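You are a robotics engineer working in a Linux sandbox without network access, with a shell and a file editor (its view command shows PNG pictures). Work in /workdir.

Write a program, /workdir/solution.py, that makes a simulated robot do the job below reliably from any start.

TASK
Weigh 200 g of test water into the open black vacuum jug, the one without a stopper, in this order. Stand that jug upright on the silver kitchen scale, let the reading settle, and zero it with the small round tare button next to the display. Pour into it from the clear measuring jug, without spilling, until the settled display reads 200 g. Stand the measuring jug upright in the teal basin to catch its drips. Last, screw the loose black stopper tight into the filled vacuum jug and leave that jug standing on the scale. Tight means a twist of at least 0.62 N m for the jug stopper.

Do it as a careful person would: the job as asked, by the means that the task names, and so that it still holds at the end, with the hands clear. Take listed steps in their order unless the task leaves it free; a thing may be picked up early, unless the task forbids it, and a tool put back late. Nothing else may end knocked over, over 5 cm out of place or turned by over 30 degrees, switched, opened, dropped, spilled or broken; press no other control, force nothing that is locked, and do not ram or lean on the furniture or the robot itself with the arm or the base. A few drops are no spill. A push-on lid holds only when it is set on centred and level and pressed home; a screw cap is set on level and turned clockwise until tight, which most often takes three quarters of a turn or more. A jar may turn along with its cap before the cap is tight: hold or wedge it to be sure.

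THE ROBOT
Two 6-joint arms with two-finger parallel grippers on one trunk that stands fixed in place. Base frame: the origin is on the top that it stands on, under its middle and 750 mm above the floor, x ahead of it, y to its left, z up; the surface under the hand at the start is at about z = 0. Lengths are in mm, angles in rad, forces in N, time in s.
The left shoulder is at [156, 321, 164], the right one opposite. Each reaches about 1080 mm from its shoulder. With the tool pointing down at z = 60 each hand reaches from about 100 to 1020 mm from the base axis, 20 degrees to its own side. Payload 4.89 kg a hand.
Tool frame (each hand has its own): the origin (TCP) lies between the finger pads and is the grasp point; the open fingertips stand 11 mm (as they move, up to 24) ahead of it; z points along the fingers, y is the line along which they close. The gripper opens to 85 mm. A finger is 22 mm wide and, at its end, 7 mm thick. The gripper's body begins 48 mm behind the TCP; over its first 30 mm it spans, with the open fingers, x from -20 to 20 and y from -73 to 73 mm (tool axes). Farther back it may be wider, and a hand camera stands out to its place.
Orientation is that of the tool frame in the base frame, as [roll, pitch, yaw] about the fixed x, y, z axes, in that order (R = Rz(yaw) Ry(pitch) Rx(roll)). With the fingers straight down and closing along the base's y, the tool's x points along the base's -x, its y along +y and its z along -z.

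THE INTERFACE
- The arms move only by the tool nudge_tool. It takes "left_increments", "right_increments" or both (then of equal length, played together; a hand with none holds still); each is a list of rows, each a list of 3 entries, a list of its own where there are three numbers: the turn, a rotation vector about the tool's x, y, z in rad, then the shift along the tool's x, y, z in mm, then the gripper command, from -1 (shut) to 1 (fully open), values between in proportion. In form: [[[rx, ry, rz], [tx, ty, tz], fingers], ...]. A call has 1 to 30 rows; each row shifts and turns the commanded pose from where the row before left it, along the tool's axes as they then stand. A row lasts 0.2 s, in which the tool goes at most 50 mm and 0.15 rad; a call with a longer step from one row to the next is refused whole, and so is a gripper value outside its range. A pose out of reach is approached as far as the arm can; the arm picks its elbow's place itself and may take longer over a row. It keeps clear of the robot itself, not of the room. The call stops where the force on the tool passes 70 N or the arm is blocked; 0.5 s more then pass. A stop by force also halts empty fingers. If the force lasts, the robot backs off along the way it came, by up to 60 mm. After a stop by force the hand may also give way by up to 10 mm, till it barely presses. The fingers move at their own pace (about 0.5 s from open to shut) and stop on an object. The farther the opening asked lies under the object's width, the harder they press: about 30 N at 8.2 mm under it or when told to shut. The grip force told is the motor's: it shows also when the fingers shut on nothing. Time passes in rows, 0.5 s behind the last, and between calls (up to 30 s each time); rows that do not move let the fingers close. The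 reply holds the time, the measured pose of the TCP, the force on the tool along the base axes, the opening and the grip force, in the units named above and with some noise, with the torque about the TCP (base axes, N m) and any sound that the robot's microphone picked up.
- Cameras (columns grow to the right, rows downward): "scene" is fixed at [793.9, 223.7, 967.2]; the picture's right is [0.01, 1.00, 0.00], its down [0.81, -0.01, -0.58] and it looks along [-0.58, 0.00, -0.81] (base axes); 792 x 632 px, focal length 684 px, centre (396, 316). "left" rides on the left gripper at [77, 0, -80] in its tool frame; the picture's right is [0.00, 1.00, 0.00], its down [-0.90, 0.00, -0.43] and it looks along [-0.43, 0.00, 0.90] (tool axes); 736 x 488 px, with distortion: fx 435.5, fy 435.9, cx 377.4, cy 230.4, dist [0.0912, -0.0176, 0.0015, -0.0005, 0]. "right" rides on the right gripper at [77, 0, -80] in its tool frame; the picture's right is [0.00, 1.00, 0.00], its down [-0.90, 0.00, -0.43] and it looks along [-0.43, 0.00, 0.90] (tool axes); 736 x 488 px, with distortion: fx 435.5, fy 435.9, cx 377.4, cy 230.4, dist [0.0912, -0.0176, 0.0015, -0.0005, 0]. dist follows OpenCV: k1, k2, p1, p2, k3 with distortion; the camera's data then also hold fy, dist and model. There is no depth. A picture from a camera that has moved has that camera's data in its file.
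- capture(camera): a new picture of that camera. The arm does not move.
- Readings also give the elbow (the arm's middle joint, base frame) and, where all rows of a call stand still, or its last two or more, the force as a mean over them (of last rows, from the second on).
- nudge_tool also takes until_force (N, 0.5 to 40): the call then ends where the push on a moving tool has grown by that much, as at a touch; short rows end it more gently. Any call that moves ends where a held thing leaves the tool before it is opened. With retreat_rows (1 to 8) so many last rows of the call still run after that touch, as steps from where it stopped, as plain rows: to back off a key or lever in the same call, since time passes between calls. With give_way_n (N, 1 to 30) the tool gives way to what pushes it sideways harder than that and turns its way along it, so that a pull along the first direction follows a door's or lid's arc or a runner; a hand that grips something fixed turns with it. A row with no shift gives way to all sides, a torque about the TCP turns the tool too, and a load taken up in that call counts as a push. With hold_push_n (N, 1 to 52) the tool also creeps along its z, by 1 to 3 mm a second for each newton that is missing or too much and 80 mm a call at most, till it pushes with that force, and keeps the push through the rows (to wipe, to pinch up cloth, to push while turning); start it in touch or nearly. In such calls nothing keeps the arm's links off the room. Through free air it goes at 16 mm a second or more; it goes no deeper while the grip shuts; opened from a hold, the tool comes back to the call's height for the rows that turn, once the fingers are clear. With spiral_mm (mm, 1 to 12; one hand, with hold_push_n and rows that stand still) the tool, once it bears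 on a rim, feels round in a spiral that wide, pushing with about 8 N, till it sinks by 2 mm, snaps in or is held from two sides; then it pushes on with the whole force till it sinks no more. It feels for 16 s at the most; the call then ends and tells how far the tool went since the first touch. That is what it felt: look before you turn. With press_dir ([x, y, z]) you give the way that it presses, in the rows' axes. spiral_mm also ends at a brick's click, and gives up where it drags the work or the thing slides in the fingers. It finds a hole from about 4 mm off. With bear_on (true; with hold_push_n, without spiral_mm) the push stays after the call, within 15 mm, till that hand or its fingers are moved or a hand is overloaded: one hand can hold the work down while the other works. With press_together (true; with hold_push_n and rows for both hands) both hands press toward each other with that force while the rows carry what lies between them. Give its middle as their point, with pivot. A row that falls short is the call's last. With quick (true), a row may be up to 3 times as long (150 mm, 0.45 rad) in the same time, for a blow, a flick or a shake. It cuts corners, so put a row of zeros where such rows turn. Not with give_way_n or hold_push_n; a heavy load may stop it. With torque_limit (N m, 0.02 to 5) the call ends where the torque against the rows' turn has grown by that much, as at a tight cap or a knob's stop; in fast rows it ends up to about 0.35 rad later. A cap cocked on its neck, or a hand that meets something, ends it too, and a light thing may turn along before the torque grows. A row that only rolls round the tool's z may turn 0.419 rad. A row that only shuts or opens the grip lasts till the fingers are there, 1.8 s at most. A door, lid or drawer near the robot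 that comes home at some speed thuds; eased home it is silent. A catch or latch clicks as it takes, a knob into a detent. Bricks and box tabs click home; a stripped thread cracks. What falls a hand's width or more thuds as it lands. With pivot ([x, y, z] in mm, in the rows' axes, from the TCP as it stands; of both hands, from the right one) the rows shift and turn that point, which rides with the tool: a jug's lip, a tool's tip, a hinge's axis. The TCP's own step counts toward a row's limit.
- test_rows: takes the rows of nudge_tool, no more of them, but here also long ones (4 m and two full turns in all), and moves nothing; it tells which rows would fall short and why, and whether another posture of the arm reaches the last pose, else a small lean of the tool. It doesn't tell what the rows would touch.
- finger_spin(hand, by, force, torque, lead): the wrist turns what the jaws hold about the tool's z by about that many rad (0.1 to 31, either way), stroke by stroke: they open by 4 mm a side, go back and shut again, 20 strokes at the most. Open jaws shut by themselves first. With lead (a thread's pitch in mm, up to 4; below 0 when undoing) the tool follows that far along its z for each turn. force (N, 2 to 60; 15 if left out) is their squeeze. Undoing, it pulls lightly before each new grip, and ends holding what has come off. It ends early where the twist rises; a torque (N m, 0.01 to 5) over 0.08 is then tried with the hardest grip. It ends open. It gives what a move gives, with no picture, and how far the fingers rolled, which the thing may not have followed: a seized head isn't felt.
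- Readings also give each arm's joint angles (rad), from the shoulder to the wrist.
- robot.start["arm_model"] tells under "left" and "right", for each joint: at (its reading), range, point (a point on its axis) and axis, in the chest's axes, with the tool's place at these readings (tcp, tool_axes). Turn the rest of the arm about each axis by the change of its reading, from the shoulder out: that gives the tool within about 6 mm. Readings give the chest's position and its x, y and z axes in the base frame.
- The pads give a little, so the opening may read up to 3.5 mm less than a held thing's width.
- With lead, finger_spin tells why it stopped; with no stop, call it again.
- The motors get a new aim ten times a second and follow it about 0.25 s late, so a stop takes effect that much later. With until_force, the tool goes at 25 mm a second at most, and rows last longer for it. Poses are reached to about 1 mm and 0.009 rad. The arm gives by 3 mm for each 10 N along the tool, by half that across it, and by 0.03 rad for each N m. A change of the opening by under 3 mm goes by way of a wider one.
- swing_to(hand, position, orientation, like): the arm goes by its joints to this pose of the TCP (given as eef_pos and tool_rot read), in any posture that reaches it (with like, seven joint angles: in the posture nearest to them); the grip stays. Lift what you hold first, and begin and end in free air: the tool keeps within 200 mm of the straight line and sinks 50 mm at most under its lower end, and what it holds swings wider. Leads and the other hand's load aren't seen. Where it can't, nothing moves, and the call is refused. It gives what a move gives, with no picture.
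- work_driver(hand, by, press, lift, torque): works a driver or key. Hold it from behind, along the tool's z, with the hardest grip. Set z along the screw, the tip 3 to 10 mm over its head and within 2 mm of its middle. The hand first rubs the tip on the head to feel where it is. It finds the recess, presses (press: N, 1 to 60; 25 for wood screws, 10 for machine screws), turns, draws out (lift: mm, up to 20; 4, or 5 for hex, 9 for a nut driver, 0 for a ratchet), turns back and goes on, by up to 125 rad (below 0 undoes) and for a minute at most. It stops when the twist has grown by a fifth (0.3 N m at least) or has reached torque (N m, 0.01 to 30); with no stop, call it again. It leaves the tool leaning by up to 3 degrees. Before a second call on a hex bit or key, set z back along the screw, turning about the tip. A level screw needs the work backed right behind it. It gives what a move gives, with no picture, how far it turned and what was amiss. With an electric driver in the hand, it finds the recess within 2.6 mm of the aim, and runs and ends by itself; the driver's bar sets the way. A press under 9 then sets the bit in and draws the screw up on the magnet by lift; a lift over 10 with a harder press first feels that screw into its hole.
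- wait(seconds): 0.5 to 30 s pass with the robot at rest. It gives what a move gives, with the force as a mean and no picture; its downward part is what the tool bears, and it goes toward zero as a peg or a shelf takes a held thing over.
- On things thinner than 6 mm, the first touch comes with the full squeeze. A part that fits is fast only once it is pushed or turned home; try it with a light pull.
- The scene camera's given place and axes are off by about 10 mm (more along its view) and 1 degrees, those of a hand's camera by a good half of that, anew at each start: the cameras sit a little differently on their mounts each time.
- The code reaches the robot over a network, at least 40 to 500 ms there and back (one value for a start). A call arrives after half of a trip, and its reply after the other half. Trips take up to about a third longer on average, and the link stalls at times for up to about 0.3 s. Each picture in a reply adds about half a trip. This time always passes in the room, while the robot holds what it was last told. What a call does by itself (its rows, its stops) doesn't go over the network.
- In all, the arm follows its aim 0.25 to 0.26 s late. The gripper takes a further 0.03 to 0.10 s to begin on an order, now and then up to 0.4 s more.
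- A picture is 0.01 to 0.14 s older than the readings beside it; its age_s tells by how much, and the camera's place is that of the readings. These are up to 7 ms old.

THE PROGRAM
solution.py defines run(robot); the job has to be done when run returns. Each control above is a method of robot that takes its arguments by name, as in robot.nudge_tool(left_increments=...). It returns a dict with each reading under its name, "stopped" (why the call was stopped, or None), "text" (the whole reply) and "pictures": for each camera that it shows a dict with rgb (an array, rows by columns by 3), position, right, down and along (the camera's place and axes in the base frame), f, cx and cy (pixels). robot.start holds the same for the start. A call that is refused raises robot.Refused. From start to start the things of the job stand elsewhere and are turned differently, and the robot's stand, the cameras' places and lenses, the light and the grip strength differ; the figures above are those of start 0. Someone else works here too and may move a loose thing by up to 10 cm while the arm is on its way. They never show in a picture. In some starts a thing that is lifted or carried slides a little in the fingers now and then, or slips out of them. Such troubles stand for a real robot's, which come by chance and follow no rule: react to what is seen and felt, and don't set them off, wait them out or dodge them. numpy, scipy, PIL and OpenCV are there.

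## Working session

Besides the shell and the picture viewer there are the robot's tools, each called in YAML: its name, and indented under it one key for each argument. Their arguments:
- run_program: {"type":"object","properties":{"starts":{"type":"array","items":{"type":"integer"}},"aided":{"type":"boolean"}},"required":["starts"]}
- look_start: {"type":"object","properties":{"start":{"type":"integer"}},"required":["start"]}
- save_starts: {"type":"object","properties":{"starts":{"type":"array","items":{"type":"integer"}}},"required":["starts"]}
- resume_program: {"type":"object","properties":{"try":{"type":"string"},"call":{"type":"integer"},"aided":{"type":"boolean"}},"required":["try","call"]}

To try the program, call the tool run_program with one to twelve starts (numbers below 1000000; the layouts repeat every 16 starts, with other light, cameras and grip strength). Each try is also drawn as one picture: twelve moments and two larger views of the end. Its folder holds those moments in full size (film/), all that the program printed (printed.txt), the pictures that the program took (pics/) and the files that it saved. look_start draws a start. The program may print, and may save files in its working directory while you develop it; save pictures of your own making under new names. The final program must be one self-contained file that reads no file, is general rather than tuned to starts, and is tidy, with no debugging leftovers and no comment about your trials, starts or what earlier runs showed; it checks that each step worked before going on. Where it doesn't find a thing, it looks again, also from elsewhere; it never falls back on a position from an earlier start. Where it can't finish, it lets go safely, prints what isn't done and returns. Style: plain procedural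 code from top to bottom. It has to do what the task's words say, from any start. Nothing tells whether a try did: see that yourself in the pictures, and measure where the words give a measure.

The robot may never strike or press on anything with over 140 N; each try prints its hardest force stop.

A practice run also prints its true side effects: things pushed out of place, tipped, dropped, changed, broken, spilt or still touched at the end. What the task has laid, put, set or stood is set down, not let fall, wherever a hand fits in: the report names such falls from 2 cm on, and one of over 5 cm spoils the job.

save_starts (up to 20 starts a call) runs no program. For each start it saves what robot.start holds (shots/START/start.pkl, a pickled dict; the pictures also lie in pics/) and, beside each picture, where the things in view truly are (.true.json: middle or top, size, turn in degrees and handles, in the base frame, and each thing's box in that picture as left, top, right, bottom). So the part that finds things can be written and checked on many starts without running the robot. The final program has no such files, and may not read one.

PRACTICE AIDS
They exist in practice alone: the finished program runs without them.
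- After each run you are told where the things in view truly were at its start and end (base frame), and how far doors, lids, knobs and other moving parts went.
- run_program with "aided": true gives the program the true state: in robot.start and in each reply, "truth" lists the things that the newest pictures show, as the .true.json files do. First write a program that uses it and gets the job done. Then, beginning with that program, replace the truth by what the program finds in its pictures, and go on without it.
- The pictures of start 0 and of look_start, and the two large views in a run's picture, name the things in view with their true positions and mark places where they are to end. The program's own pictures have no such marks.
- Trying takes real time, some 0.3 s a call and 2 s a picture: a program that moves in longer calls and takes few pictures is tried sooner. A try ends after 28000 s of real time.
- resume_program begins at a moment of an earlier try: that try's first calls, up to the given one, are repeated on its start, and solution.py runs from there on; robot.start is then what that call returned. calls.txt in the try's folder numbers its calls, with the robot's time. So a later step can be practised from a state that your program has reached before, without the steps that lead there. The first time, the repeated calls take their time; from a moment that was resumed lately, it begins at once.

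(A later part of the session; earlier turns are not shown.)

```bash
cd /workdir; cat src/a_motion.py
```

```text
"""Weigh 200 g of water into the open vacuum jug and screw its stopper in.

Lengths are in mm and angles in rad. The place of a thing is [x, y, z, heading]: the
middle of its foot, and the way that its handle points (the scale: away from its display).
A pose is a pair of a position and a rotation matrix.
"""
from contextlib import suppress
from functools import cache, partial
from itertools import combinations, product
from types import SimpleNamespace

import cv2
import numpy as np
from numpy import cos, pi, radians, sin
from scipy.optimize import least_squares, minimize
from scipy.signal import fftconvolve
from scipy.spatial import cKDTree
from scipy.spatial.transform import Rotation

TARGET_GRAMS = 200
FINAL_TORQUE = 0.85  # N m: with a margin over the 0.62 that counts as tight
SCREW_PUSH = 8.0  # N
READY_TILT, DRY_TILT, STEEPEST_TILT = 20.0, 47.0, 85.0  # degrees; the measuring jug does not run up to the second
GRAMS_A_DEGREE, LAST_GRAMS = 21.0, 7

UP = np.array([0.0, 0.0, 1.0])
BENCH = (60, 700), (-560, 720)
BRACKET = (-80, -25, 95), (72, 25, 112)  # on the robot's mast
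NEARBY, FAR = 15.0, 130.0
SLIDE = 6.0  # a load that seems to have moved more than this has slid in the fingers
TRIES = 5
OPEN, HANDLE_OPENING, SHUT = 85.0, 55.0, 0.0
CARRYING = {"speed": 22.0, "spin_speed": 0.08}
NOTHING = np.zeros((0, 4))
JOINTS = [0, 1, 3, 4, 5, 6]
USUAL_POSTURE = np.array([0.0, -0.4, 0.0, 1.6, 1.2, pi / 2, 0.0])
REST = {"left": np.array([540.0, 200.0, 520.0]), "right": np.array([540.0, -215.0, 470.0])}
WATCH = np.array([600.0, -250.0, 520.0])  # from here the right camera sees the scale while the left hand is over it

# Views of the bench that keep the shoulders from swinging over it: the point looked at, heading and pitch in degrees.
OVERVIEWS = {
    "left": [((490, 260), 0, 70), ((265, 270), 0, 80), ((280, 350), 90, 70), ((300, 70), -90, 70)],
    "right": [((490, -180), 0, 70), ((265, -150), 0, 80), ((330, -20), 90, 72), ((330, -280), -90, 70)],
}

WORDS = {"jug": "vacuum jug", "measure": "measuring jug", "basin": "basin", "stopper": "stopper",
         "stack": "stack of jug bases", "scale": "scale"}

# Round things as (radius, height) outlines and rings that show clearly; handles as middle lines and half sizes.
OUTLINE = {
    "jug": [(61, 0), (66, 20), (67.5, 50), (62, 100), (53, 150), (46, 170), (37, 189), (39, 195), (30, 200)],
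    "measure": [(48.5, 0), (60, 145)],
    "basin": [(78, 0), (110, 56)],
    "stopper": [(27, 0), (35.5, 15), (35.5, 24), (20, 30), (1, 33)],
    "stack": [(60, 0), (60, 108), (1, 108)],
}
RINGS = {
    "jug": [(38, 198.5), (30, 199.5)],
    "measure": [(59.5, 146), (48.5, 0.5), (41.5, 15)],
    "basin": [(110.5, 53)],
    "stopper": [(34.5, 24)],
    "stack": [(56.5, 108), (39, 79), (52, 82), (31.5, 84)],
    "scale": [(8.5, 20.5)],
}
HANDLE = {
    "jug": [(40, 193), (55, 193), (70, 186), (85, 170), (97, 148), (101, 122), (97, 95), (88, 73), (70, 52)],
    "measure": [(61, 134), (80, 134), (90, 130), (95, 120), (95, 30)],
}
# How well a picture must fit to count, and the height and distance at which a thing is looked at.
GOOD_FIT = {"jug": 0.27, "measure": 0.29, "basin": 0.45, "stopper": 0.38, "stack": 0.42, "scale": 0.42}
GOOD_HOLD = {"measure": 0.35, "stopper": 0.3}
SIGHT = {"jug": (190, 270), "measure": (80, 350), "basin": (30, 420), "stopper": (20, 350), "scale": (20, 380)}
HANDLE_HALVES = {"jug": np.array([4.5, 10.5, 4.5]), "measure": np.array([6.0, 10.5, 6.5])}
JUG_TOP, JUG_SPOUT = 200.0, 60.0
BASIN_FLOOR = 4.0
STOPPER_GRIP = 32.0
MEASURE_LIP = np.array([-71.0, 0.0, 145.0])
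MEASURE_RIM = 58.0, 59.9
# The red ticks on the measuring jug: height, and the angles in degrees from the handle at which each begins and ends.
TICKS = [(67.7, -110.5, -93), (81.5, -110.5, -100.5), (95.2, -110.5, -93), (108.7, -110.5, -100.5), (122, -110.5, -93)]

# The scale's own frame has its origin under the tare button.
BUTTON = np.array([0.0, 0.0, 21.0])
PAN = np.array([85.0, 52.0, 18.0])
PLATE, PLATE_HALVES = np.array([67.0, 52.0, 18.0]), (89.2, 79.2)
DISPLAY, DISPLAY_HALVES = np.array([0.0, 52.0, 18.5]), (11.8, 29.8)

# The display's type: the ten digits and the "g", each ten columns wide.
TYPE = [
    "   ....      ...      .....     ..++.        ...   .++...+.    ....   ..+++..+.   ..++..    .....             ",
    " .+####+    .###.    .#####+   .#####+.     .###.  +######+   +####+  +########. .######.  .#####+            ",
    " +##++##.  +####.   .###++##. .###++##+     +###.  ###.....  .##++##. .+++++###. ###..+#+  ###.+##.           ",
    " ##.  +#+ .++.##.   .##.  +#+ .##.  +#+    .####   ##.       ##+  ...       +#+ .##.  .## .##.  +#+   .... .. ",
    ".##.  .##  . .##.    .    +#+       +#+   .#++##   ##.      .##.           .#+  .##.  .#+ .##   .##  .###++##.",
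    ".##   .##     ##.        .##.      .##.   +#..##   ######+  .##.+++.      .##.   .##..##. .##   .##  ##+  +##.",
    ".##   .##.    ##.       .+#+     .###.   .#+ .##   ####+##+ .#######.     +#+     #####+  .##+  +##..##.   ##.",
    ".##   .##.    ##.      .##+      .+##+. .#+  .##   .+.  .##..##+  +##    .##.    +##..+#.  +###+###..##    +#.",
    ".##   .##     ##.     .##+          +#+ +#+  .##.        ##..##.  .##.   +##    .##.  .##.  .++..## .##    +#.",
    " ##.  .#+     ##.    .##+      .    .##.#########+       ##..##.   ##.   ##+    .##    ##.      .#+ .##    +#.",
    " +#.  +#+     ##.    ##+      .##.  .## .+++++##+. ++.  .##. +#.  .##   .##.    .##.  .##. ..   +#.  ##.  .##.",
    " .##++##   ..+##+.. .###++++.  ###++##+      .##   ###++##+  .##++##+   .##      ##+..##+  +##++#+   +##+++##.",
    "  .####.   +######+ .#######+  .+####+        #+   .+####+    .####+    .#+      .+####+    +###+     ++++.+#.",
    "    ..                            ..                  ..         .                  ..        .            +#.",
    "                                                                                                     .+.   ## ",
]

# The hand as balls (x, y, z, radius) in the tool frame: palm, side box, camera and body.
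HAND_BALLS = np.array([(0, 0, -70, 24), (-34, 0, -92, 21), (-34, 0, -108, 21), (82, 0, -98, 21), (55, 0, -113, 14),
                       (0, 0, -130, 40), (0, 0, -165, 40), (0, 0, -200, 40)], float)

bot = SimpleNamespace()


class Setback(Exception):
    """Something did not go as planned."""


# ---------------------------------------------------------------- geometry

def heading(angle):
    return np.array([cos(angle), sin(angle), 0.0])


def unit(vector):
    return vector / np.linalg.norm(vector)


def turn(vector):
    return cv2.Rodrigues(np.asarray(vector, float))[0]


def turn_vector(matrix):
    return cv2.Rodrigues(matrix)[0].ravel()


def wrap(angle):
    return (angle + pi) % (2 * pi) - pi


def frame(place):
    return place[:3], turn(UP * place[3])


def place_of(pose):
    return np.r_[pose[0], np.arctan2(pose[1][1, 0], pose[1][0, 0])]


def compose(outer, inner):
    return outer[0] + outer[1] @ inner[0], outer[1] @ inner[1]


def inverse(pose):
    return -pose[0] @ pose[1], pose[1].T


def carried(pose, points):
    """Points given in a pose's own frame, in the frame around it."""
    return np.asarray(points, float) @ pose[1].T + pose[0]


def seen_from(pose, points):
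    return (points - pose[0]) @ pose[1]


def on_thing(place, points):
    return carried(frame(place), points)


def tool_axes(camera_side, lean=0.0, lean_to=0.0):
    """Fingers down, the camera towards one heading and the wrist leaning towards another."""
    return turn(heading(lean_to + pi / 2) * lean) @ turn(UP * camera_side) @ np.diag([1.0, -1.0, -1.0])


def backed_off(pose, distance):
    return pose[0] - distance * pose[1][:, 2], pose[1]


def raised(pose, height):
    return pose[0] + height * UP, pose[1]


def along_line(corners, step):
    """Evenly spaced points on a line through the corners."""
    corners = np.asarray(corners, float)
    length = np.r_[0, np.cumsum(np.linalg.norm(np.diff(corners, axis=0), axis=1))]
    marks = np.linspace(0, length[-1], int(length[-1] / step) + 2)
    return np.stack([np.interp(marks, length, column) for column in corners.T], axis=1)


def ring(radius, height, step):
    angles = np.linspace(-pi, pi, int(2 * pi * radius / step) + 3, endpoint=False)
    return np.stack([radius * cos(angles), radius * sin(angles), np.full(len(angles), height)], axis=1)


def block(low, high, step=12):
    grid = np.meshgrid(*[np.linspace(a, b, int((b - a) / step) + 2) for a, b in zip(low, high)])
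    return np.stack(grid, axis=-1).reshape(-1, 3)


@cache
def surface(name, step=12):
    """Points on a thing, in its own frame."""
    if name == "scale":
        return block(PLATE - (*PLATE_HALVES, 0), PLATE + (*PLATE_HALVES, 0))
    parts = [ring(radius, height, step) for radius, height in along_line(OUTLINE[name], step)]
    if name in HANDLE:
        line = along_line(HANDLE[name], step)
        parts += [np.stack([line[:, 0] + 5, np.full(len(line), side), line[:, 1] + 3], axis=1) for side in (-10, 10)]
        parts.append([(-JUG_SPOUT, 0, JUG_TOP)] if name == "jug" else [MEASURE_LIP])
    return np.vstack(parts)


def sweep(start, end, laps=0, speed=40.0, spin_speed=0.13):
    """Poses, one a row, that ease from start to end; laps adds whole turns about the vertical."""
    change = end[1] @ start[1].T
    quaternion = Rotation.from_matrix(change).as_quat()
    spin = wrap(2 * np.arctan2(quaternion[2], quaternion[3]))
    tilt = turn_vector(turn(-spin * UP) @ change)
    spin -= laps * np.copysign(2 * pi, spin)
    effort = max(np.linalg.norm(end[0] - start[0]) / speed, np.hypot(spin, np.linalg.norm(tilt)) / spin_speed)
    shares = (1 - cos(np.linspace(0, pi, int(1.6 * effort) + 2)[1:])) / 2
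    return [(start[0] + s * (end[0] - start[0]), turn(spin * s * UP) @ turn(tilt * s) @ start[1]) for s in shares]


def route(stations, laps=0, **pace):
    """Sweeps through the stations; the laps go to the leg that turns most."""
    legs = list(zip(stations, stations[1:]))
    main = np.argmax([np.linalg.norm(a[1] - b[1]) for a, b in legs])
    return [pose for k, (a, b) in enumerate(legs) for pose in sweep(a, b, laps * (k == main), **pace)]


# ---------------------------------------------------------------- reach and clearance

def skeleton(hand, angles):
    """Points on the joints' axes, these axes and the tool's pose, for given joint angles."""
    model = bot.arms[hand]
    rotation, shift = bot.chest
    points, axes = [], []
    for joint in JOINTS:
        points.append(rotation @ model["point"][joint] + shift)
        axes.append(rotation @ model["axis"][joint])
        step = turn(axes[-1] * (angles[joint] - model["at"][joint]))
        rotation, shift = step @ rotation, step @ (shift - points[-1]) + points[-1]
    return np.array(points), np.array(axes), (rotation @ model["tcp"] + shift, rotation @ model["tool_axes"].T)


def posture(hand, pose, angles, limits=True):
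    """The joint angles near the given ones that reach the pose, or None."""
    angles = np.array(angles, float)
    for _ in range(30):
        points, axes, (position, rotation) = skeleton(hand, angles)
        error = np.r_[(pose[0] - position) / 300, turn_vector(pose[1] @ rotation.T)]
        if np.abs(error).max() < 0.004:
            low, high = bot.arms[hand]["range"][JOINTS].T
            free = np.all((angles[JOINTS] > low + 0.1) & (angles[JOINTS] < high - 0.1))
            return angles if not limits or (free and angles[3] > 0.3 and sin(angles[5]) > 0.25) else None
        jacobian = np.c_[np.cross(axes, position - points) / 300, axes].T
        step = np.linalg.solve(jacobian.T @ jacobian + 1e-4 * np.eye(6), jacobian.T @ error)
        angles[JOINTS] += step / max(1.0, np.abs(step).max() / 0.4)
    return None


def arm_balls(hand, angles):
    """The arm's links as balls (x, y, z, radius), from the shoulder to the flange."""
    base, shoulder, elbow, forearm_end, wrist, flange = skeleton(hand, angles)[0]
    outer_elbow = elbow + 0.95 * (shoulder - base)
    links = [(shoulder, outer_elbow, 85, 9), (outer_elbow, elbow, 75, 3), (elbow, forearm_end, 70, 9),
             (forearm_end, wrist, 55, 4), (wrist, flange, 50, 3)]
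    return np.vstack([np.c_[np.linspace(a, b, count), np.full(count, radius)] for a, b, radius, count in links])


def fingertip(opening):
    """How far the fingertips stand ahead of the TCP."""
    return np.interp(opening, [0, 30, 55, 71, 85], [23, 23, 20, 16.5, 11])


def hand_balls(hand, pose, load=None):
    """A hand at a pose, with the points of its load, as balls in the base frame."""
    half, tip, load = width(hand) / 2, fingertip(width(hand)), load or bot.load[hand]
    finger = np.array([(0, half + 2, tip - 10, 12), (0, half + 4, tip - 30, 13), (0, 0.7 * half + 16, tip - 52, 17),
                       (0, 0.28 * half + 41, -64, 21)])
    points = carried(load.pose, surface(load.name, 20)) if load else np.zeros((0, 3))
    balls = np.vstack([HAND_BALLS, finger, finger * (1, -1, 1, 1), np.c_[points, np.zeros(len(points))]])
    return np.c_[carried(pose, balls[:, :3]), balls[:, 3]]


def gap(balls, others):
    apart = np.linalg.norm(balls[:, None, :3] - others[None, :, :3], axis=2)
    return (apart - balls[:, 3:] - others[:, 3]).min(initial=np.inf)


def obstacles(ignore=()):
    """The robot's mast and feet and the things found so far, as a tree of points."""
    parts = [block(*BRACKET)]
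    parts += [ring(45 if z < 95 else 15, z, 12) for z in range(0, 900, 15)]
    for model in bot.arms.values():
        foot = (bot.chest[0] @ model["point"][0] + bot.chest[1]) * (1, 1, 0)
        parts += [ring(75, z, 15) + foot for z in range(0, 60, 15)]
    ignore = [*ignore, *(load.name for load in bot.load.values() if load)]
    parts += [on_thing(place, surface(name)) for name, place in bot.places.items() if name not in ignore]
    return cKDTree(np.vstack(parts))


def clearance(hand, poses, room, load=None, angles=None, other=None):
    """The least gap that hand, arm and load leave along the poses; far below zero if out of reach."""
    angles = joint_angles(hand) if angles is None else angles
    if other is None:
        idle = "right" if hand == "left" else "left"
        other = np.vstack([arm_balls(idle, joint_angles(idle)), hand_balls(idle, bot.aim[idle])])
    least = np.inf
    for pose in poses:
        angles = posture(hand, pose, angles)
        if angles is None:
            return -1000.0
        arm = arm_balls(hand, angles)
        balls = np.vstack([arm, hand_balls(hand, pose, load)])
        gaps = room.query(balls[:, :3], distance_upper_bound=150)[0] - balls[:, 3]
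        # The shoulder follows its path closely, so a small gap is ample there.
        gaps[0] *= 3
        # Tall equipment stands along the far left of the bench: the arm keeps out of that corner.
        corner = np.linalg.norm(np.maximum((arm[:, :3] - (370, 415, 410)) * (-1, -1, 1), 0), axis=1) - arm[:, 3]
        least = min(least, gaps.min(), gap(balls, other) - 15, corner.min())
    return least


def usual_posture(hand, pose):
    """The joint angles at a pose, the last one within half a turn of zero."""
    side = np.arctan2(pose[1][1, 0], pose[1][0, 0])
    angles = USUAL_POSTURE
    for between in sweep((REST[hand], tool_axes(pi)), (pose[0], turn(UP * (pi - side)) @ pose[1]), speed=200, spin_speed=0.5):
        angles = posture(hand, between, angles, limits=False)
        if angles is None:
            return None
    angles[6] += (side - pi) * (1 if hand == "left" else -1)
    angles = posture(hand, pose, angles, limits=False)
    return None if angles is None else np.r_[angles[:6], wrap(angles[6])]


def room_at(hand, poses, room, load=None, other=None):
    """The clearance along poses that the hand has yet to travel to."""
    angles = usual_posture(hand, poses[0])
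    return -1000.0 if angles is None else clearance(hand, poses, room, load, angles, other)


def taken_up(hand, poses, load=None):
    """The balls that hand and arm will take up at some poses."""
    postures = [usual_posture(hand, pose) for pose in poses]
    return np.vstack([hand_balls(hand, pose, load) for pose in poses]
                     + [arm_balls(hand, angles) for angles in postures if angles is not None])


def roomiest(options, rate, enough=15.0, least=-4.0):
    """The first option that leaves enough room, or else the one that leaves most."""
    best, most = None, least
    for option in options:
        room = rate(option)
        if room >= enough:
            return option
        if room > most + 0.5:
            best, most = option, room
    if best is None:
        raise Setback("there is no room for the hand")
    return best


# ---------------------------------------------------------------- moving

def reading(hand, name):
    return np.array(bot.reply[f"{hand}_{name}"], float)


def width(hand):
    return float(reading(hand, "width"))


def joint_angles(hand):
    return reading(hand, "joint angles")


def measured(hand):
    return reading(hand, "eef_pos"), Rotation.from_euler("xyz", reading(hand, "tool_rot")).as_matrix()


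def wait(seconds):
    bot.reply = bot.robot.wait(seconds=seconds)


def weight(hand):
    """What the hand bears, in N."""
    wait(1.5)
    return -reading(hand, "mean force")[2]


def follow(hand, poses, **options):
    """Play the poses, one a row. Tells why the arm stopped early, or None."""
    for first in range(0, len(poses), 30):
        start = last = bot.aim[hand]
        rows = []
        for pose in poses[first:first + 30]:
            rows.append([turn_vector(last[1].T @ pose[1]).tolist(), (last[1].T @ (pose[0] - last[0])).tolist(),
                         2 * bot.opening[hand] / OPEN - 1])
            last = pose
        bot.reply = bot.robot.nudge_tool(**{f"{hand}_increments": rows}, **options)
        bot.aim[hand] = last
        if "out of reach" in bot.reply["text"]:
            bot.aim[hand] = measured(hand)
            raise Setback(f"the {hand} arm fell short")
        if bot.reply["stopped"] or "hold_push_n" in options:
            straight = np.allclose(start[1], last[1], atol=1e-4) and "hold_push_n" not in options
            bot.aim[hand] = (measured(hand)[0], last[1]) if straight else measured(hand)
        if bot.reply["stopped"]:
            return bot.reply["stopped"]
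    return None


def go(hand, poses):
    """Play poses that lie in free air."""
    why = follow(hand, poses)
    if why:
        raise Setback(f"the {hand} arm was stopped on its way ({why})")


def move(hand, pose, **pace):
    go(hand, sweep(bot.aim[hand], pose, **pace))


def feel(hand, pose, force, step=4.0):
    """Go straight towards the pose until the push has grown by force. Tells whether it touched."""
    start = bot.aim[hand][0]
    count = int(np.linalg.norm(pose[0] - start) / step) + 1
    return bool(follow(hand, [(p, pose[1]) for p in np.linspace(start, pose[0], count + 1)[1:]], until_force=force))


def trim(hand, pose, tolerance=0.8):
    """Correct the small error with which a pose has been reached."""
    for _ in range(3):
        wait(0.5)
        position, rotation = bot.aim[hand] = measured(hand)
        if np.linalg.norm(position - pose[0]) < tolerance and np.linalg.norm(turn_vector(rotation.T @ pose[1])) < 0.008:
            break
        move(hand, pose)
    bot.aim[hand] = pose


def set_fingers(hand, opening):
    """Open or shut the fingers, and tell the width at which they stand."""
    bot.opening[hand] = opening
    follow(hand, [bot.aim[hand]] * 2)
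    return width(hand)


def travel(hand, pose, least=-4.0, **pace):
    """Go to a pose by a way that keeps clear of everything known: straight, or up, across and down."""
    start, room = bot.aim[hand], obstacles()
    ways = [[start, pose]]
    for height in (280, 360, 440, 520):
        if height > min(start[0][2], pose[0][2]):
            ways.append([start] + [raised(end, max(0, height - end[0][2])) for end in (start, pose)] + [pose])
    middle = (start[0] + pose[0]) / 2
    ways += [[start, (np.array([x, middle[1], max(middle[2], 430)]), start[1]), pose] for x in (260, 380)]
    options = (route(way, laps, **pace) for way in ways for laps in (0, 1))
    go(hand, roomiest(options, lambda poses: clearance(hand, poses[::2] + poses[-1:], room), least=least))


def try_travel(hand, pose):
    """Travel to a pose if there is a clear way. Tells whether the hand got there."""
    try:
        travel(hand, pose, least=min(8.0, clearance(hand, [bot.aim[hand]], obstacles()) - 3))
    except Setback:
        if bot.reply["stopped"]:
            raise
        return False
    return True


def rest(hand, other=None):
    """Withdraw a hand; if the balls that the other arm will take up are given, so as to leave room for them."""
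    room = obstacles()
    options = [(REST[hand] + (x, y, 0), tool_axes(pi)) for x, y in ((0, 0), (-80, 0), (-160, 0), (-40, 70), (-80, 130))]
    travel(hand, options[0] if other is None else roomiest(options, lambda pose: room_at(hand, [pose], room, other=other), 35))


def get_ready(hand):
    """Bring the arm from its start, high over the bench, to its resting pose in the usual posture."""
    goal = (REST[hand], tool_axes(pi))
    start = bot.aim[hand]
    high = raised(start, max(0, goal[0][2] + 20 - start[0][2]))
    poses = route([start, high, (np.array([goal[0][0], high[0][1], high[0][2]]), high[1]), goal])
    usual, angles = posture(hand, goal, USUAL_POSTURE), joint_angles(hand)
    for pose in poses:
        angles = None if angles is None else posture(hand, pose, angles)
    if angles is not None and np.abs(angles - usual).max() < 0.1:
        go(hand, poses)
        return
    angles = joint_angles(hand)
    for between in np.linspace(angles, usual, int(np.abs(usual - angles).max() / 0.5) + 2)[1:]:
        position, rotation = skeleton(hand, between)[2]
        bot.reply = bot.robot.swing_to(hand=hand, position=position.tolist(), like=between.tolist(),
                                       orientation=Rotation.from_matrix(rotation).as_euler("xyz").tolist())
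        if bot.reply["stopped"]:
            raise Setback(f"the {hand} arm could not swing into its working posture")
    bot.aim[hand] = measured(hand)
    trim(hand, goal)


def given_pose(picture):
    """The camera's place and axes as the robot tells them."""
    axes = np.stack([picture[key] for key in ("right", "down", "along")], axis=1)
    return np.array(picture["position"], float), Rotation.from_matrix(axes).as_matrix()


def connect(robot):
    start = bot.reply = robot.start
    bot.robot = robot
    bot.arms = {hand: {key: np.array(value, float) for key, value in model.items()}
                for hand, model in start["arm_model"].items()}
    bot.chest = np.array(start["chest axes"], float).T, np.array(start["chest position"], float)
    bot.aim = {hand: measured(hand) for hand in REST}
    bot.opening = {hand: OPEN for hand in REST}
    bot.places = {}
    bot.tare_pressed = False
    bot.brink = DRY_TILT  # the tilt at which the water is thought to begin to run
    bot.load = {hand: None for hand in REST}
    bot.mount = {hand: compose(inverse(bot.aim[hand]), given_pose(start["pictures"][hand])) for hand in REST}
    bot.correction = {hand: (np.zeros(3), np.eye(3)) for hand in REST}
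```

```bash
cd /workdir; cat src/b_vision.py
```

```text
# ---------------------------------------------------------------- cameras

def look(hand, settle=0.7):
    """A new picture of a hand's camera, taken once the arm has come to rest."""
    if settle:
        wait(settle)
    picture = bot.robot.capture(camera=hand)["pictures"][hand]
    lens = np.array([[picture["f"], 0, picture["cx"]], [0, picture.get("fy", picture["f"]), picture["cy"]], [0, 0, 1]])
    return SimpleNamespace(hand=hand, rgb=np.ascontiguousarray(picture["rgb"]), given=given_pose(picture), lens=lens,
                           distortion=np.array(picture.get("dist", np.zeros(5)), float), width=width(hand),
                           load=bot.load[hand], edges=None, blinds=blinds({side: joint_angles(side) for side in REST}))


def blinds(postures):
    """What may hide the scale, as balls: the arms in these postures, the mast's bracket and the vacuum jug."""
    corners = block(np.add(BRACKET[0], 8), np.add(BRACKET[1], -8))
    balls = [arm_balls(hand, angles)[:-3] for hand, angles in postures.items()]
    balls.append(np.c_[corners, np.full(len(corners), 12)])
    if "jug" in bot.places:
        pose = compose(bot.aim["left"], bot.load["left"].pose) if bot.load["left"] else frame(bot.places["jug"])
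        spine = [(0, 0, 50, 68), (0, 0, 80, 67), (0, 0, 110, 62), (0, 0, 145, 55), (0, 0, 180, 44)]
        balls.append(np.array([(*carried(pose, ball[:3]), ball[3]) for ball in spine]))
    return np.vstack(balls)


def sight_gaps(eye, points, balls):
    """By how much the line of sight to each point misses the nearest ball."""
    rays, middles = points - eye, balls[:, :3] - eye
    lengths = np.linalg.norm(rays, axis=1)
    along = middles @ rays.T / lengths
    nearest = np.clip(along, 0, lengths)
    return (np.sqrt((middles ** 2).sum(axis=1)[:, None] - nearest * (2 * along - nearest)) - balls[:, 3:]).min(axis=0)


def tool_pose(shot):
    return compose(shot.given, inverse(bot.mount[shot.hand]))


def camera(shot):
    return compose(shot.given, bot.correction[shot.hand])


def project(shot, points):
    """Columns and rows at which points show in a picture, and whether they lie within it."""
    x, y, z = np.moveaxis(seen_from(camera(shot), points), -1, 0)
    x, y = x / np.maximum(z, 1), y / np.maximum(z, 1)
    square = np.minimum(x * x + y * y, 2)
    k1, k2, p1, p2, k3 = shot.distortion
    stretch = 1 + square * (k1 + square * (k2 + square * k3))
    column = (x * stretch + 2 * p1 * x * y + p2 * (square + 2 * x * x)) * shot.lens[0, 0] + shot.lens[0, 2]
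    row = (y * stretch + 2 * p2 * x * y + p1 * (square + 2 * y * y)) * shot.lens[1, 1] + shot.lens[1, 2]
    rows, columns = shot.rgb.shape[:2]
    return column, row, (z > 1) & (column > 2) & (row > 2) & (column < columns - 3) & (row < rows - 3)


def sample(shot, image, points):
    """What an image, the size of the picture, holds at a grid of points; zero outside."""
    column, row, inside = project(shot, points)
    return cv2.remap(image, np.where(inside, column, -9).astype(np.float32), row.astype(np.float32), cv2.INTER_LINEAR)


def bench_grid(step):
    x, y = np.meshgrid(np.arange(*BENCH[0], step), np.arange(*BENCH[1], step), indexing="ij")
    return np.stack([x, y, np.zeros(x.shape)], axis=-1)


def bare_bench(shot):
    """Where a picture shows the green of the bench."""
    red, green, blue = cv2.split(cv2.GaussianBlur(shot.rgb.astype(np.float32), (0, 0), 1.5))
    return ((green > 1.1 * red) & (green > 1.06 * blue) & (green > 25)).astype(np.float32)


def bench_matches(shots, reach, step=1.25, half=18):
    """Pairs of places at which two pictures put the same patch of the bench's grain."""
    grid, plans = bench_grid(step), []
    for shot in shots:
        grey = np.log(cv2.cvtColor(shot.rgb, cv2.COLOR_RGB2GRAY).astype(np.float32) + 10)
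        bare = cv2.erode(bare_bench(shot), np.ones((7, 7)))
        around = cv2.GaussianBlur(grey * bare, (0, 0), 5) / (cv2.GaussianBlur(bare, (0, 0), 5) + 1e-3)
        grain = np.clip(cv2.GaussianBlur(grey, (0, 0), 0.8) - around, -0.1, 0.1) * bare
        plans.append((sample(shot, grain, grid), cv2.blur(sample(shot, bare, grid), (2 * half + 1,) * 2) > 0.85))
    wide, matches = half + int(reach / step), []
    for a, b in combinations(range(len(shots)), 2):
        both = (plans[a][1] & plans[b][1])[wide:-wide:12, wide:-wide:12]
        for i, j in np.argwhere(both) * 12 + wide:
            likeness = cv2.matchTemplate(plans[b][0][i - wide:i + wide + 1, j - wide:j + wide + 1],
                                         plans[a][0][i - half:i + half + 1, j - half:j + half + 1], cv2.TM_CCOEFF_NORMED)
            _, best, _, (column, row) = cv2.minMaxLoc(likeness)
            if best > 0.6 and 0 < min(row, column) and max(row, column) < len(likeness) - 1:
                lines = likeness[row - 1:row + 2, column], likeness[row, column - 1:column + 2]
                fine = [(line[0] - line[2]) / (2 * (line[0] - 2 * line[1] + line[2]) - 1e-9) for line in lines]
                matches.append((a, b, grid[i, j], grid[i, j] + np.r_[np.add((row, column), fine) - wide + half, 0] * step))
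    return matches


def calibrate(hand, shots):
    """Find how the camera really sits on the hand: all its pictures must agree about the bench."""
    def on_bench(change, given, rays):
        position = given[0] + given[1] @ change[:3]
        rays = np.einsum("nij,nj->ni", given[1] @ turn(change[3:] / 500), rays)
        return position[:, :2] - rays[:, :2] * position[:, 2:] / rays[:, 2:]

    change = np.zeros(6)
    for reach, scatter in ((26, 1.0), (5, 0.3)):
        matches = bench_matches(shots, reach)
        if len(matches) < 30:
            raise Setback(f"the {hand} camera shows too little to be calibrated")
        ends = []
        for k in (0, 1):
            given = [np.array([shots[match[k]].given[part] for match in matches]) for part in (0, 1)]
            ends.append((given, np.array([seen_from(camera(shots[match[k]]), match[k + 2]) for match in matches])))
        change = least_squares(lambda c: np.r_[(on_bench(c, *ends[0]) - on_bench(c, *ends[1])).ravel(), c * scatter / 10],
                               change, loss="cauchy", f_scale=scatter).x
        bot.correction[hand] = change[:3], turn(change[3:] / 500)


def looking(hand, eye, targets):
    """The tool's pose at which its camera is at the eye and has the targets in the middle of its view."""
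    along = unit(sum(unit(target - eye) for target in targets))
    right = unit(np.cross(UP, along))
    return compose((eye, np.stack([right, np.cross(along, right), along], axis=1)), inverse(bot.mount[hand]))


def viewpoint(hand, target, distance, towards, pitch, also=()):
    """The tool's pose at which its camera sees the target along a heading, pitched down."""
    eye = target - distance * (heading(towards) * cos(pitch) - UP * sin(pitch))
    return looking(hand, eye, [target, *also])


# ---------------------------------------------------------------- finding things

def edge_field(rgb):
    """For each pixel, how clear an edge it lies on and which way that runs, as a complex number of twice its angle."""
    image = cv2.GaussianBlur(np.log(rgb.astype(np.float32) + 20), (0, 0), 0.9)
    down, across = np.gradient(image, axis=(0, 1))
    field = blurred(((down - 1j * across) ** 2).sum(axis=2), 1.0)
    strength = np.sqrt(np.abs(field))
    strongest = cv2.blur(cv2.dilate(strength, np.ones((7, 7))), (5, 5))
    return field / (strength + 1e-6) / (strongest + 0.012)


def blurred(field, sigma):
    pair = np.ascontiguousarray(field, np.complex64).view(np.float32).reshape(*field.shape, 2)
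    return cv2.GaussianBlur(pair, (0, 0), sigma).view(np.complex64)[..., 0]


def hidden_by_hand(shot):
    """Where the fingers, and a black thing between them, hide the view."""
    half, tip = shot.width / 2, fingertip(shot.width)
    boxes = [((-12, half - 1, -30), (12, half + 10, tip + 1)), ((-14, half + 1, -55), (15, half + 22, tip - 30)),
             ((-20, 0, -70), (20, 75, -42))]
    solids = [block(*box) * (1, side, 1) for box in boxes for side in (-1, 1)]
    if shot.load and shot.load.name != "measure":
        body = np.vstack([ring(radius + 2, height, 12) for radius, height in OUTLINE[shot.load.name]])
        solids.append(carried(shot.load.pose, body))
    mask = np.zeros(shot.rgb.shape[:2], np.uint8)
    for solid in solids:
        column, row, _ = project(shot, carried(tool_pose(shot), solid))
        cv2.fillConvexPoly(mask, cv2.convexHull(np.c_[column, row].astype(np.int32)), 1)
    return mask > 0


def edges_along(shot, points, tangents, blur):
    """The edges at points of a picture, turned so that those along the tangents are real and positive.

    The blur is in mm at the points. Points out of view give NaN.
    """
    if shot.edges is None:
        shot.edges, shot.hidden = {0: edge_field(shot.rgb)}, hidden_by_hand(shot)
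        shot.edges[0][shot.hidden] = 0
    level = int(round(blur * shot.lens[0, 0] / np.abs(camera(shot)[0][2] - points[..., 2]).mean()))
    if level not in shot.edges:
        shot.edges[level] = blurred(shot.edges[0], level)
    column, row, inside = project(shot, points)
    ahead = project(shot, points + tangents)
    way = ahead[0] - column + 1j * (ahead[1] - row)
    pair = cv2.remap(shot.edges[level][..., None].view(np.float32), np.atleast_2d(column).astype(np.float32),
                     np.atleast_2d(row).astype(np.float32), cv2.INTER_LINEAR)
    along = pair.view(np.complex64).reshape(way.shape) * np.conj(way / (np.abs(way) + 1e-9)) ** 2
    inside &= ~shot.hidden[np.where(inside, row, 0).astype(int), np.where(inside, column, 0).astype(int)]
    return np.where(inside, along, np.nan)


def with_tangents(line):
    tangents = np.gradient(line, axis=0)
    return np.c_[line, tangents / np.linalg.norm(tangents, axis=1, keepdims=True)]


def rounded_box(middle, half_x, half_y, radius, step):
    corners = [np.add(middle, (x * (half_x - radius), y * (half_y - radius), 0)) + radius * heading(k * pi / 2 + a)
               for k, (x, y) in enumerate([(1, 1), (-1, 1), (-1, -1), (1, -1)]) for a in np.linspace(0, pi / 2, 5)]
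    return along_line(corners + corners[:1], step)


@cache
def fixed_lines(name):
    """The edges that a thing shows from every side, as points with tangents."""
    lines = [ring(radius, height, min(radius / 4, 5)) for radius, height in RINGS[name]]
    if name == "scale":
        lines += [rounded_box(PLATE, *PLATE_HALVES, 17, 7), rounded_box(DISPLAY, *DISPLAY_HALVES, 0.5, 4)]
    if name == "jug":
        lines += [along_line([(-35, 16 * side, 198), (-46, 13.5 * side, 199), (-60, 6 * side, 200), (-60.5, 0, 200)], 2.5)
                  for side in (-1, 1)]
    if name == "measure":
        rim = lines[0]
        rim[:, :2] *= 1 + 0.185 * np.exp(-(np.arctan2(rim[:, 1:2], -rim[:, :1]) / 0.33) ** 2)
    return np.vstack([with_tangents(line) for line in lines])


def outline(name, eye):
    """The edges that a thing shows to an eye, both in its own frame, as points with tangents."""
    lines = [fixed_lines(name)]
    if name in HANDLE:
        radius, height, spread, rise = with_tangents(along_line(OUTLINE[name], 6)).T
        bearing = (radius + spread / np.maximum(rise, 0.2) * (eye[2] - height)) / max(np.hypot(*eye[:2]), 1)
        for side in (-1, 1):
            angle = np.arctan2(eye[1], eye[0]) + side * np.arccos(np.clip(bearing, -1, 1))
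            wall = np.stack([radius * cos(angle), radius * sin(angle), height, spread * cos(angle), spread * sin(angle), rise], axis=1)
            lines.append(wall[(np.abs(bearing) < 1) & (height < 180)])
        bar = with_tangents(np.insert(along_line(HANDLE[name], 3.5), 1, 0, axis=1))
        across = np.cross(bar[:, 3:], eye - bar[:, :3]) * HANDLE_HALVES[name]
        across *= HANDLE_HALVES[name] / np.linalg.norm(across, axis=1, keepdims=True)
        lines += [np.c_[bar[:, :3] + side * across, bar[:, 3:]] for side in (-1, 1)]
    lines = np.vstack(lines)
    if name == "jug":
        radius, height = along_line(OUTLINE[name], 12).T
        share = (height - lines[:, 2:3]) / (eye[2] - lines[:, 2:3])
        rays = lines[:, None, :2] + share[..., None] * (eye[:2] - lines[:, None, :2])
        lines = lines[~((np.linalg.norm(rays, axis=2) < radius - 1) & (share > 0) & (lines[:, 2:3] < 197)).any(axis=1)]
    return lines


def edge_marks(shot, lines, pose, blur, blinded=False):
    """How many points of the lines have an edge of the picture along them, and how many are in view.

    A point counts the less, the more its line is foreshortened.
    """
    eye, points, tangents = camera(shot)[0], carried(pose, lines[:, :3]), lines[:, 3:] @ pose[1].T
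    along = edges_along(shot, points, tangents, blur)
    seen = np.isfinite(along) & (sight_gaps(eye, points, shot.blinds) > 0 if blinded else True)
    along, rays = along[seen], points[seen] - eye
    weights = np.sqrt(np.abs(1 - (rays * tangents[seen]).sum(axis=1) ** 2 / (rays ** 2).sum(axis=1)))
    return np.array([weights @ (np.maximum(along.real, 0) ** 4 / (np.abs(along) + 1e-6) ** 3), weights.sum()])


def likeness(name, shots, pose, blur=0.0):
    """How well the pictures show the edges of a thing in this pose: in sum over what chance gives, and from 0 to 1."""
    outlines = [outline(name, seen_from(pose, camera(shot)[0])) for shot in shots]
    hits, count = sum(edge_marks(shot, lines, pose, blur, name == "scale") for shot, lines in zip(shots, outlines))
    return hits - count * (0.06 if blur else 0.12), hits / max(count, 0.4 * len(outlines[-1]))


def polish(score, pose, freedoms, blurs=(2.0, 0.0)):
    """The best scoring pose near the given one. The freedoms are shifts (0 to 2) and turns (3 to 5) in its own frame."""
    def changed(amounts):
        twist = np.zeros(6)
        twist[freedoms] = amounts
        return compose(pose, (twist[:3], turn(twist[3:] / 80)))

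    amounts = np.zeros(len(freedoms))
    for blur in blurs:
        simplex = amounts + np.vstack([np.zeros(len(freedoms)), np.eye(len(freedoms)) * (blur + 0.8)])
        options = {"initial_simplex": simplex, "xatol": 0.1 + blur / 5, "fatol": np.inf, "maxfev": 40 * len(freedoms)}
        amounts = minimize(lambda a: -score(changed(a), blur)[0], amounts, method="Nelder-Mead", options=options).x
    return changed(amounts)


def ring_peaks(name, shots, grid, count):
    """The places of a grid at which the pictures best show a thing's rings."""
    step, votes = grid[1, 0, 0] - grid[0, 0, 0], 0
    for radius, height in RINGS[name][:2]:
        views = np.array([edges_along(shot, grid + height * UP, heading(0), 0.6 * step) for shot in shots])
        plan = np.conj(np.nansum(views, axis=0)) / (np.isfinite(views).sum(axis=0) + 0.5)
        x, y = np.mgrid[-int(radius / step) - 2:int(radius / step) + 3, -int(radius / step) - 2:int(radius / step) + 3] * step
        band = np.maximum(0, 1 - np.abs(np.hypot(x, y) - radius) / step)
        votes = votes + fftconvolve(plan, -band / band.sum() * np.exp(-2j * np.arctan2(y, x)), mode="same").real
    peaks = np.argwhere(votes == cv2.dilate(votes, np.ones((7, 7))))
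    return [grid[i, j] for i, j in sorted(peaks, key=lambda peak: -votes[tuple(peak)])[:count]]


def best_place(name, shots, last=None, reach=None):
    """Where the pictures best show a thing, within reach of its last place or anywhere on the bench, and how well."""
    def rough(pose):
        return likeness(name, shots, pose, 3.0)[0]

    if reach is None:
        spots = ring_peaks(name, shots, bench_grid(2.0), 24 if name == "scale" else 6)
    else:
        span = np.arange(-reach - RINGS[name][0][0], reach + RINGS[name][0][0], 2.0)
        grid = last[:3] + np.stack(np.meshgrid(span, span, [0.0], indexing="ij"), axis=-1)[:, :, 0]
        spots = [spot for spot in ring_peaks(name, shots, grid, 8) if np.linalg.norm(spot - last[:3]) < reach][:4]
    if name not in (*HANDLE, "scale"):
        angles, freedoms = [0.0], [0, 1]
    elif reach is not None and reach <= NEARBY:
        angles, freedoms = last[3] + radians([-12, -6, 0, 6, 12]), [0, 1, 5]
    else:
        angles, freedoms = np.linspace(-pi, pi, 60, endpoint=False), [0, 1, 5]
    guesses = [max((frame(np.r_[spot, angle]) for angle in angles), key=rough) for spot in spots]
    guesses = sorted(guesses, key=rough, reverse=True)[:3] + ([] if reach is None else [frame(last)])
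    fits = [polish(partial(likeness, name, shots), guess, freedoms) for guess in guesses]
    best = max(fits, key=lambda pose: likeness(name, shots, pose)[0])
    return place_of(best), likeness(name, shots, best)[1]


def locate(name, shots, reach=None):
    """Take a thing's place from pictures. Tells whether they show it."""
    place, quality = best_place(name, shots, bot.places.get(name), reach)
    if name == "jug" and len(shots) > 1 and "scale" in bot.places:
        # It may stand on the bench, on the pan, or aslant on the scale's edge.
        near = np.all(np.abs(seen_from(frame(bot.places["scale"]), place[:3]) - PLATE)[:2] < np.add(PLATE_HALVES, 60))
        for height in (0, PAN[2] / 2, PAN[2]) if near else (0,):
            if height != place[2]:
                other, better = best_place(name, shots, np.r_[place[:2], height, place[3]], 2 * NEARBY)
                if better > quality + 0.02 or not near:
                    place, quality = other, better
    seen = quality >= GOOD_FIT[name] * (0.85 if reach == NEARBY else 1)
    if seen:
        bot.places[name] = place
    return seen


def overview(hand, skew=0):
    """Pictures of a hand's half of the bench."""
    shots = []
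    for target, towards, pitch in OVERVIEWS[hand]:
        if try_travel(hand, viewpoint(hand, (*target, 0), 560, radians(towards + skew), radians(pitch))):
            shots.append(look(hand))
    return shots


def find(hand, name, sides=(0, 50, -50, 90, 130)):
    """Fix a thing's place from two sides. If it is not about where it was, search the bench for it."""
    height, distance = SIGHT[name]
    for search in (False, True):
        if search and not locate(name, overview(hand, 25)):
            break
        shots = []
        for side in sides:
            target = on_thing(bot.places[name], PAN if name == "scale" else height * UP)
            if try_travel(hand, viewpoint(hand, target, distance, radians(side), radians(66))):
                shots.append(look(hand))
                if len(shots) > 1 and locate(name, shots[-2:], FAR):
                    return bot.places[name]
        if len(shots) == 1 and locate(name, shots, FAR):
            return bot.places[name]
    raise Setback(f"the {WORDS[name]} is not to be seen")


def confirm(hand, name, tolerance=6.0):
    """Check from where the hand is that a thing still stands at its place, unless that is hidden, and refine it."""
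    before, shot = bot.places[name], look(hand)
    if name == "scale" and edge_marks(shot, fixed_lines(name), frame(before), 0, True)[1] < 0.3 * len(fixed_lines(name)):
        return before
    if not locate(name, [shot], NEARBY):
        raise Setback(f"the {WORDS[name]} is no longer where it was")
    change = bot.places[name] - before
    if np.linalg.norm(change[:2]) > tolerance or abs(wrap(change[3])) > radians(1.5 * tolerance):
        raise Setback(f"the {WORDS[name]} has been moved")
    return bot.places[name]


@cache
def tick_pattern():
    """A patch of the measuring jug's wall, and where the red ticks lie on it."""
    height, angle = np.mgrid[60:130:0.5, -120:-91:0.5]
    radius = np.interp(height, *np.transpose(OUTLINE["measure"])[::-1])
    ink = sum((np.abs(height - z) < 0.8) & (first < angle) & (angle < last) for z, first, last in TICKS)
    return np.stack([radius * cos(radians(angle)), radius * sin(radians(angle)), height], axis=-1), ink[5:-5].astype(np.float32)


def load_likeness(name, shot, pose, blur=0.0):
    """Like likeness, for a thing in the fingers. The water distorts the measuring jug's foot: its rim and ticks tell."""
    if name != "measure":
        return likeness(name, [shot], pose, blur)
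    rim = np.vstack([with_tangents(ring(radius, MEASURE_LIP[2], 2)) for radius in MEASURE_RIM])
    wall, ink = tick_pattern()
    red, green, _ = cv2.split(np.log(sample(shot, shot.rgb, carried(pose, wall)) + np.float32(20)))
    redness = red - green
    ridges = np.clip(redness[5:-5] - np.maximum(redness[:-10], redness[10:]), 0, 0.12)
    ticks = cv2.matchTemplate(*(cv2.GaussianBlur(image, (0, 0), 0.7 + blur) for image in (ridges, ink)), cv2.TM_CCOEFF_NORMED)
    score = ticks[0, 0] + edge_marks(shot, rim, pose, blur / 2)[0] / (0.5 * len(rim))
    return score, score / 2


def check_load(hand, settle=0.7, ignore=0.0):
    """See how the load lies in the fingers, in which it may have slid. Tells the change in mm, if over those to ignore."""
    load, shot = bot.load[hand], look(hand, settle)
    shot.load = None
    tool = tool_pose(shot)

    def score(slide, blur=0.0):
        return load_likeness(load.name, shot, compose(compose(tool, slide), load.pose), blur)

    slides = [(np.array([x, 0.0, z]), turn([0, angle, 0])) for x in (0, -4, 4, -8, 8) for z in (0, -4, 4, 8)
              for angle in (0, -0.05, 0.05, -0.1, 0.1, -0.16, 0.16)]
    slides = slides[:1] + sorted(slides, key=lambda slide: -score(slide, 3.0)[0])[:3]
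    best = max((polish(score, slide, [0, 1, 2, 4]) for slide in slides), key=score)
    if DEBUG: bot.q = score(best)[1], score(slides[0])[1], best
    if score(best)[1] < GOOD_HOLD[load.name]:
        raise Setback(f"the {WORDS[load.name]} does not lie in the fingers as it should")
    points = carried(load.pose, surface(load.name, 20))
    change = np.linalg.norm(carried(best, points) - points, axis=1).max()
    if DEBUG: bot.change = change
    if change <= ignore:
        return 0.0
    load.pose = compose(best, load.pose)
    return change


# ---------------------------------------------------------------- the display

@cache
def glyphs():
    ink = np.array([[" .+#".index(mark) for mark in row] for row in TYPE], np.float32)
    return np.hsplit(cv2.GaussianBlur(cv2.resize(ink, None, fx=3, fy=3), (0, 0), 1.0), 11)


def read_display(shot):
    """The grams that the display shows in a picture, or None if they cannot be read."""
    grey = -cv2.cvtColor(shot.rgb, cv2.COLOR_RGB2GRAY).astype(np.float32)
    for count, pitch in ((3, 11.0), (2, 11.85), (1, 11.85)):
        middles = [k - (count + 0.6) / 2 for k in range(count)] + [(count + 0.5) / 2]
        marks = []
        for middle in middles:
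            down, right = np.mgrid[-30:31, -22.5:23] * pitch / 30
            points = DISPLAY + np.stack([2 - down, -right - middle * pitch, 0 * down], axis=-1)
            cell = sample(shot, grey, on_thing(bot.places["scale"], points))
            marks.append([cv2.dilate(cv2.matchTemplate(cell, glyph, cv2.TM_CCOEFF_NORMED), np.ones((3, 3))) for glyph in glyphs()])
        marks = np.array(marks).reshape(count + 1, 11, -1)
        marks = marks[:, :, (marks[:-1, :10].max(axis=1).sum(axis=0) + marks[-1, 10]).argmax()]
        ranked = np.sort(marks[:-1, :10], axis=1)
        if DEBUG: bot.ocr.append((count, ranked[:, -1].min(), marks[-1, 10], (ranked[:, -1] - ranked[:, -2]).min()))
        if min(ranked[:, -1].min(), marks[-1, 10]) > 0.65 and (ranked[:, -1] - ranked[:, -2]).min() > 0.025:
            return int("".join(map(str, marks[:-1, :10].argmax(axis=1))))
    return None


def grams_shown():
    """Read the display with the left camera, which has to face it."""
    for _ in range(3):
        shot = look("left", 0)
        grams = read_display(shot)
        if grams is None and locate("scale", [shot], FAR):
            grams = read_display(shot)
        if grams is not None:
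            return grams
        wait(0.5)
    raise Setback("the display cannot be read")


def settled_grams():
    """The reading once it has stood still for two seconds."""
    readings = [grams_shown()]
    while len(readings) < 3 or len(set(readings[-3:])) > 1:
        if len(readings) > 12:
            return int(np.median(readings[-5:]))
        wait(0.8)
        readings.append(grams_shown())
    return readings[-1]


def face_display(other=None):
    """Bring the left camera to where it sees the display past the jug, and the jug's mouth as well."""
    scale, room, mouth = bot.places["scale"], obstacles(), on_thing(bot.places["jug"], JUG_TOP * UP)
    display = on_thing(scale, rounded_box(DISPLAY, *DISPLAY_HALVES, 0.5, 12))

    def rate(pose):
        angles = usual_posture("left", pose)
        if angles is None:
            return -1000.0
        sight = sight_gaps(compose(pose, bot.mount["left"])[0], display, blinds({"left": angles})).min()
        return min(room_at("left", [pose], room, other=other), 10 + 2 * sight)

    options = [viewpoint("left", on_thing(scale, DISPLAY), distance, scale[3] + radians(towards), radians(pitch), [mouth])
               for distance in (370, 410, 450) for towards, pitch in
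               [(-60, 65), (-75, 60), (-45, 68), (-85, 55), (-30, 72), (-60, 75), (0, 75), (-90, 75)]]
    travel("left", roomiest(options, rate))
    if not locate("scale", [look("left")], FAR):
        raise Setback("the scale is not in sight")
```

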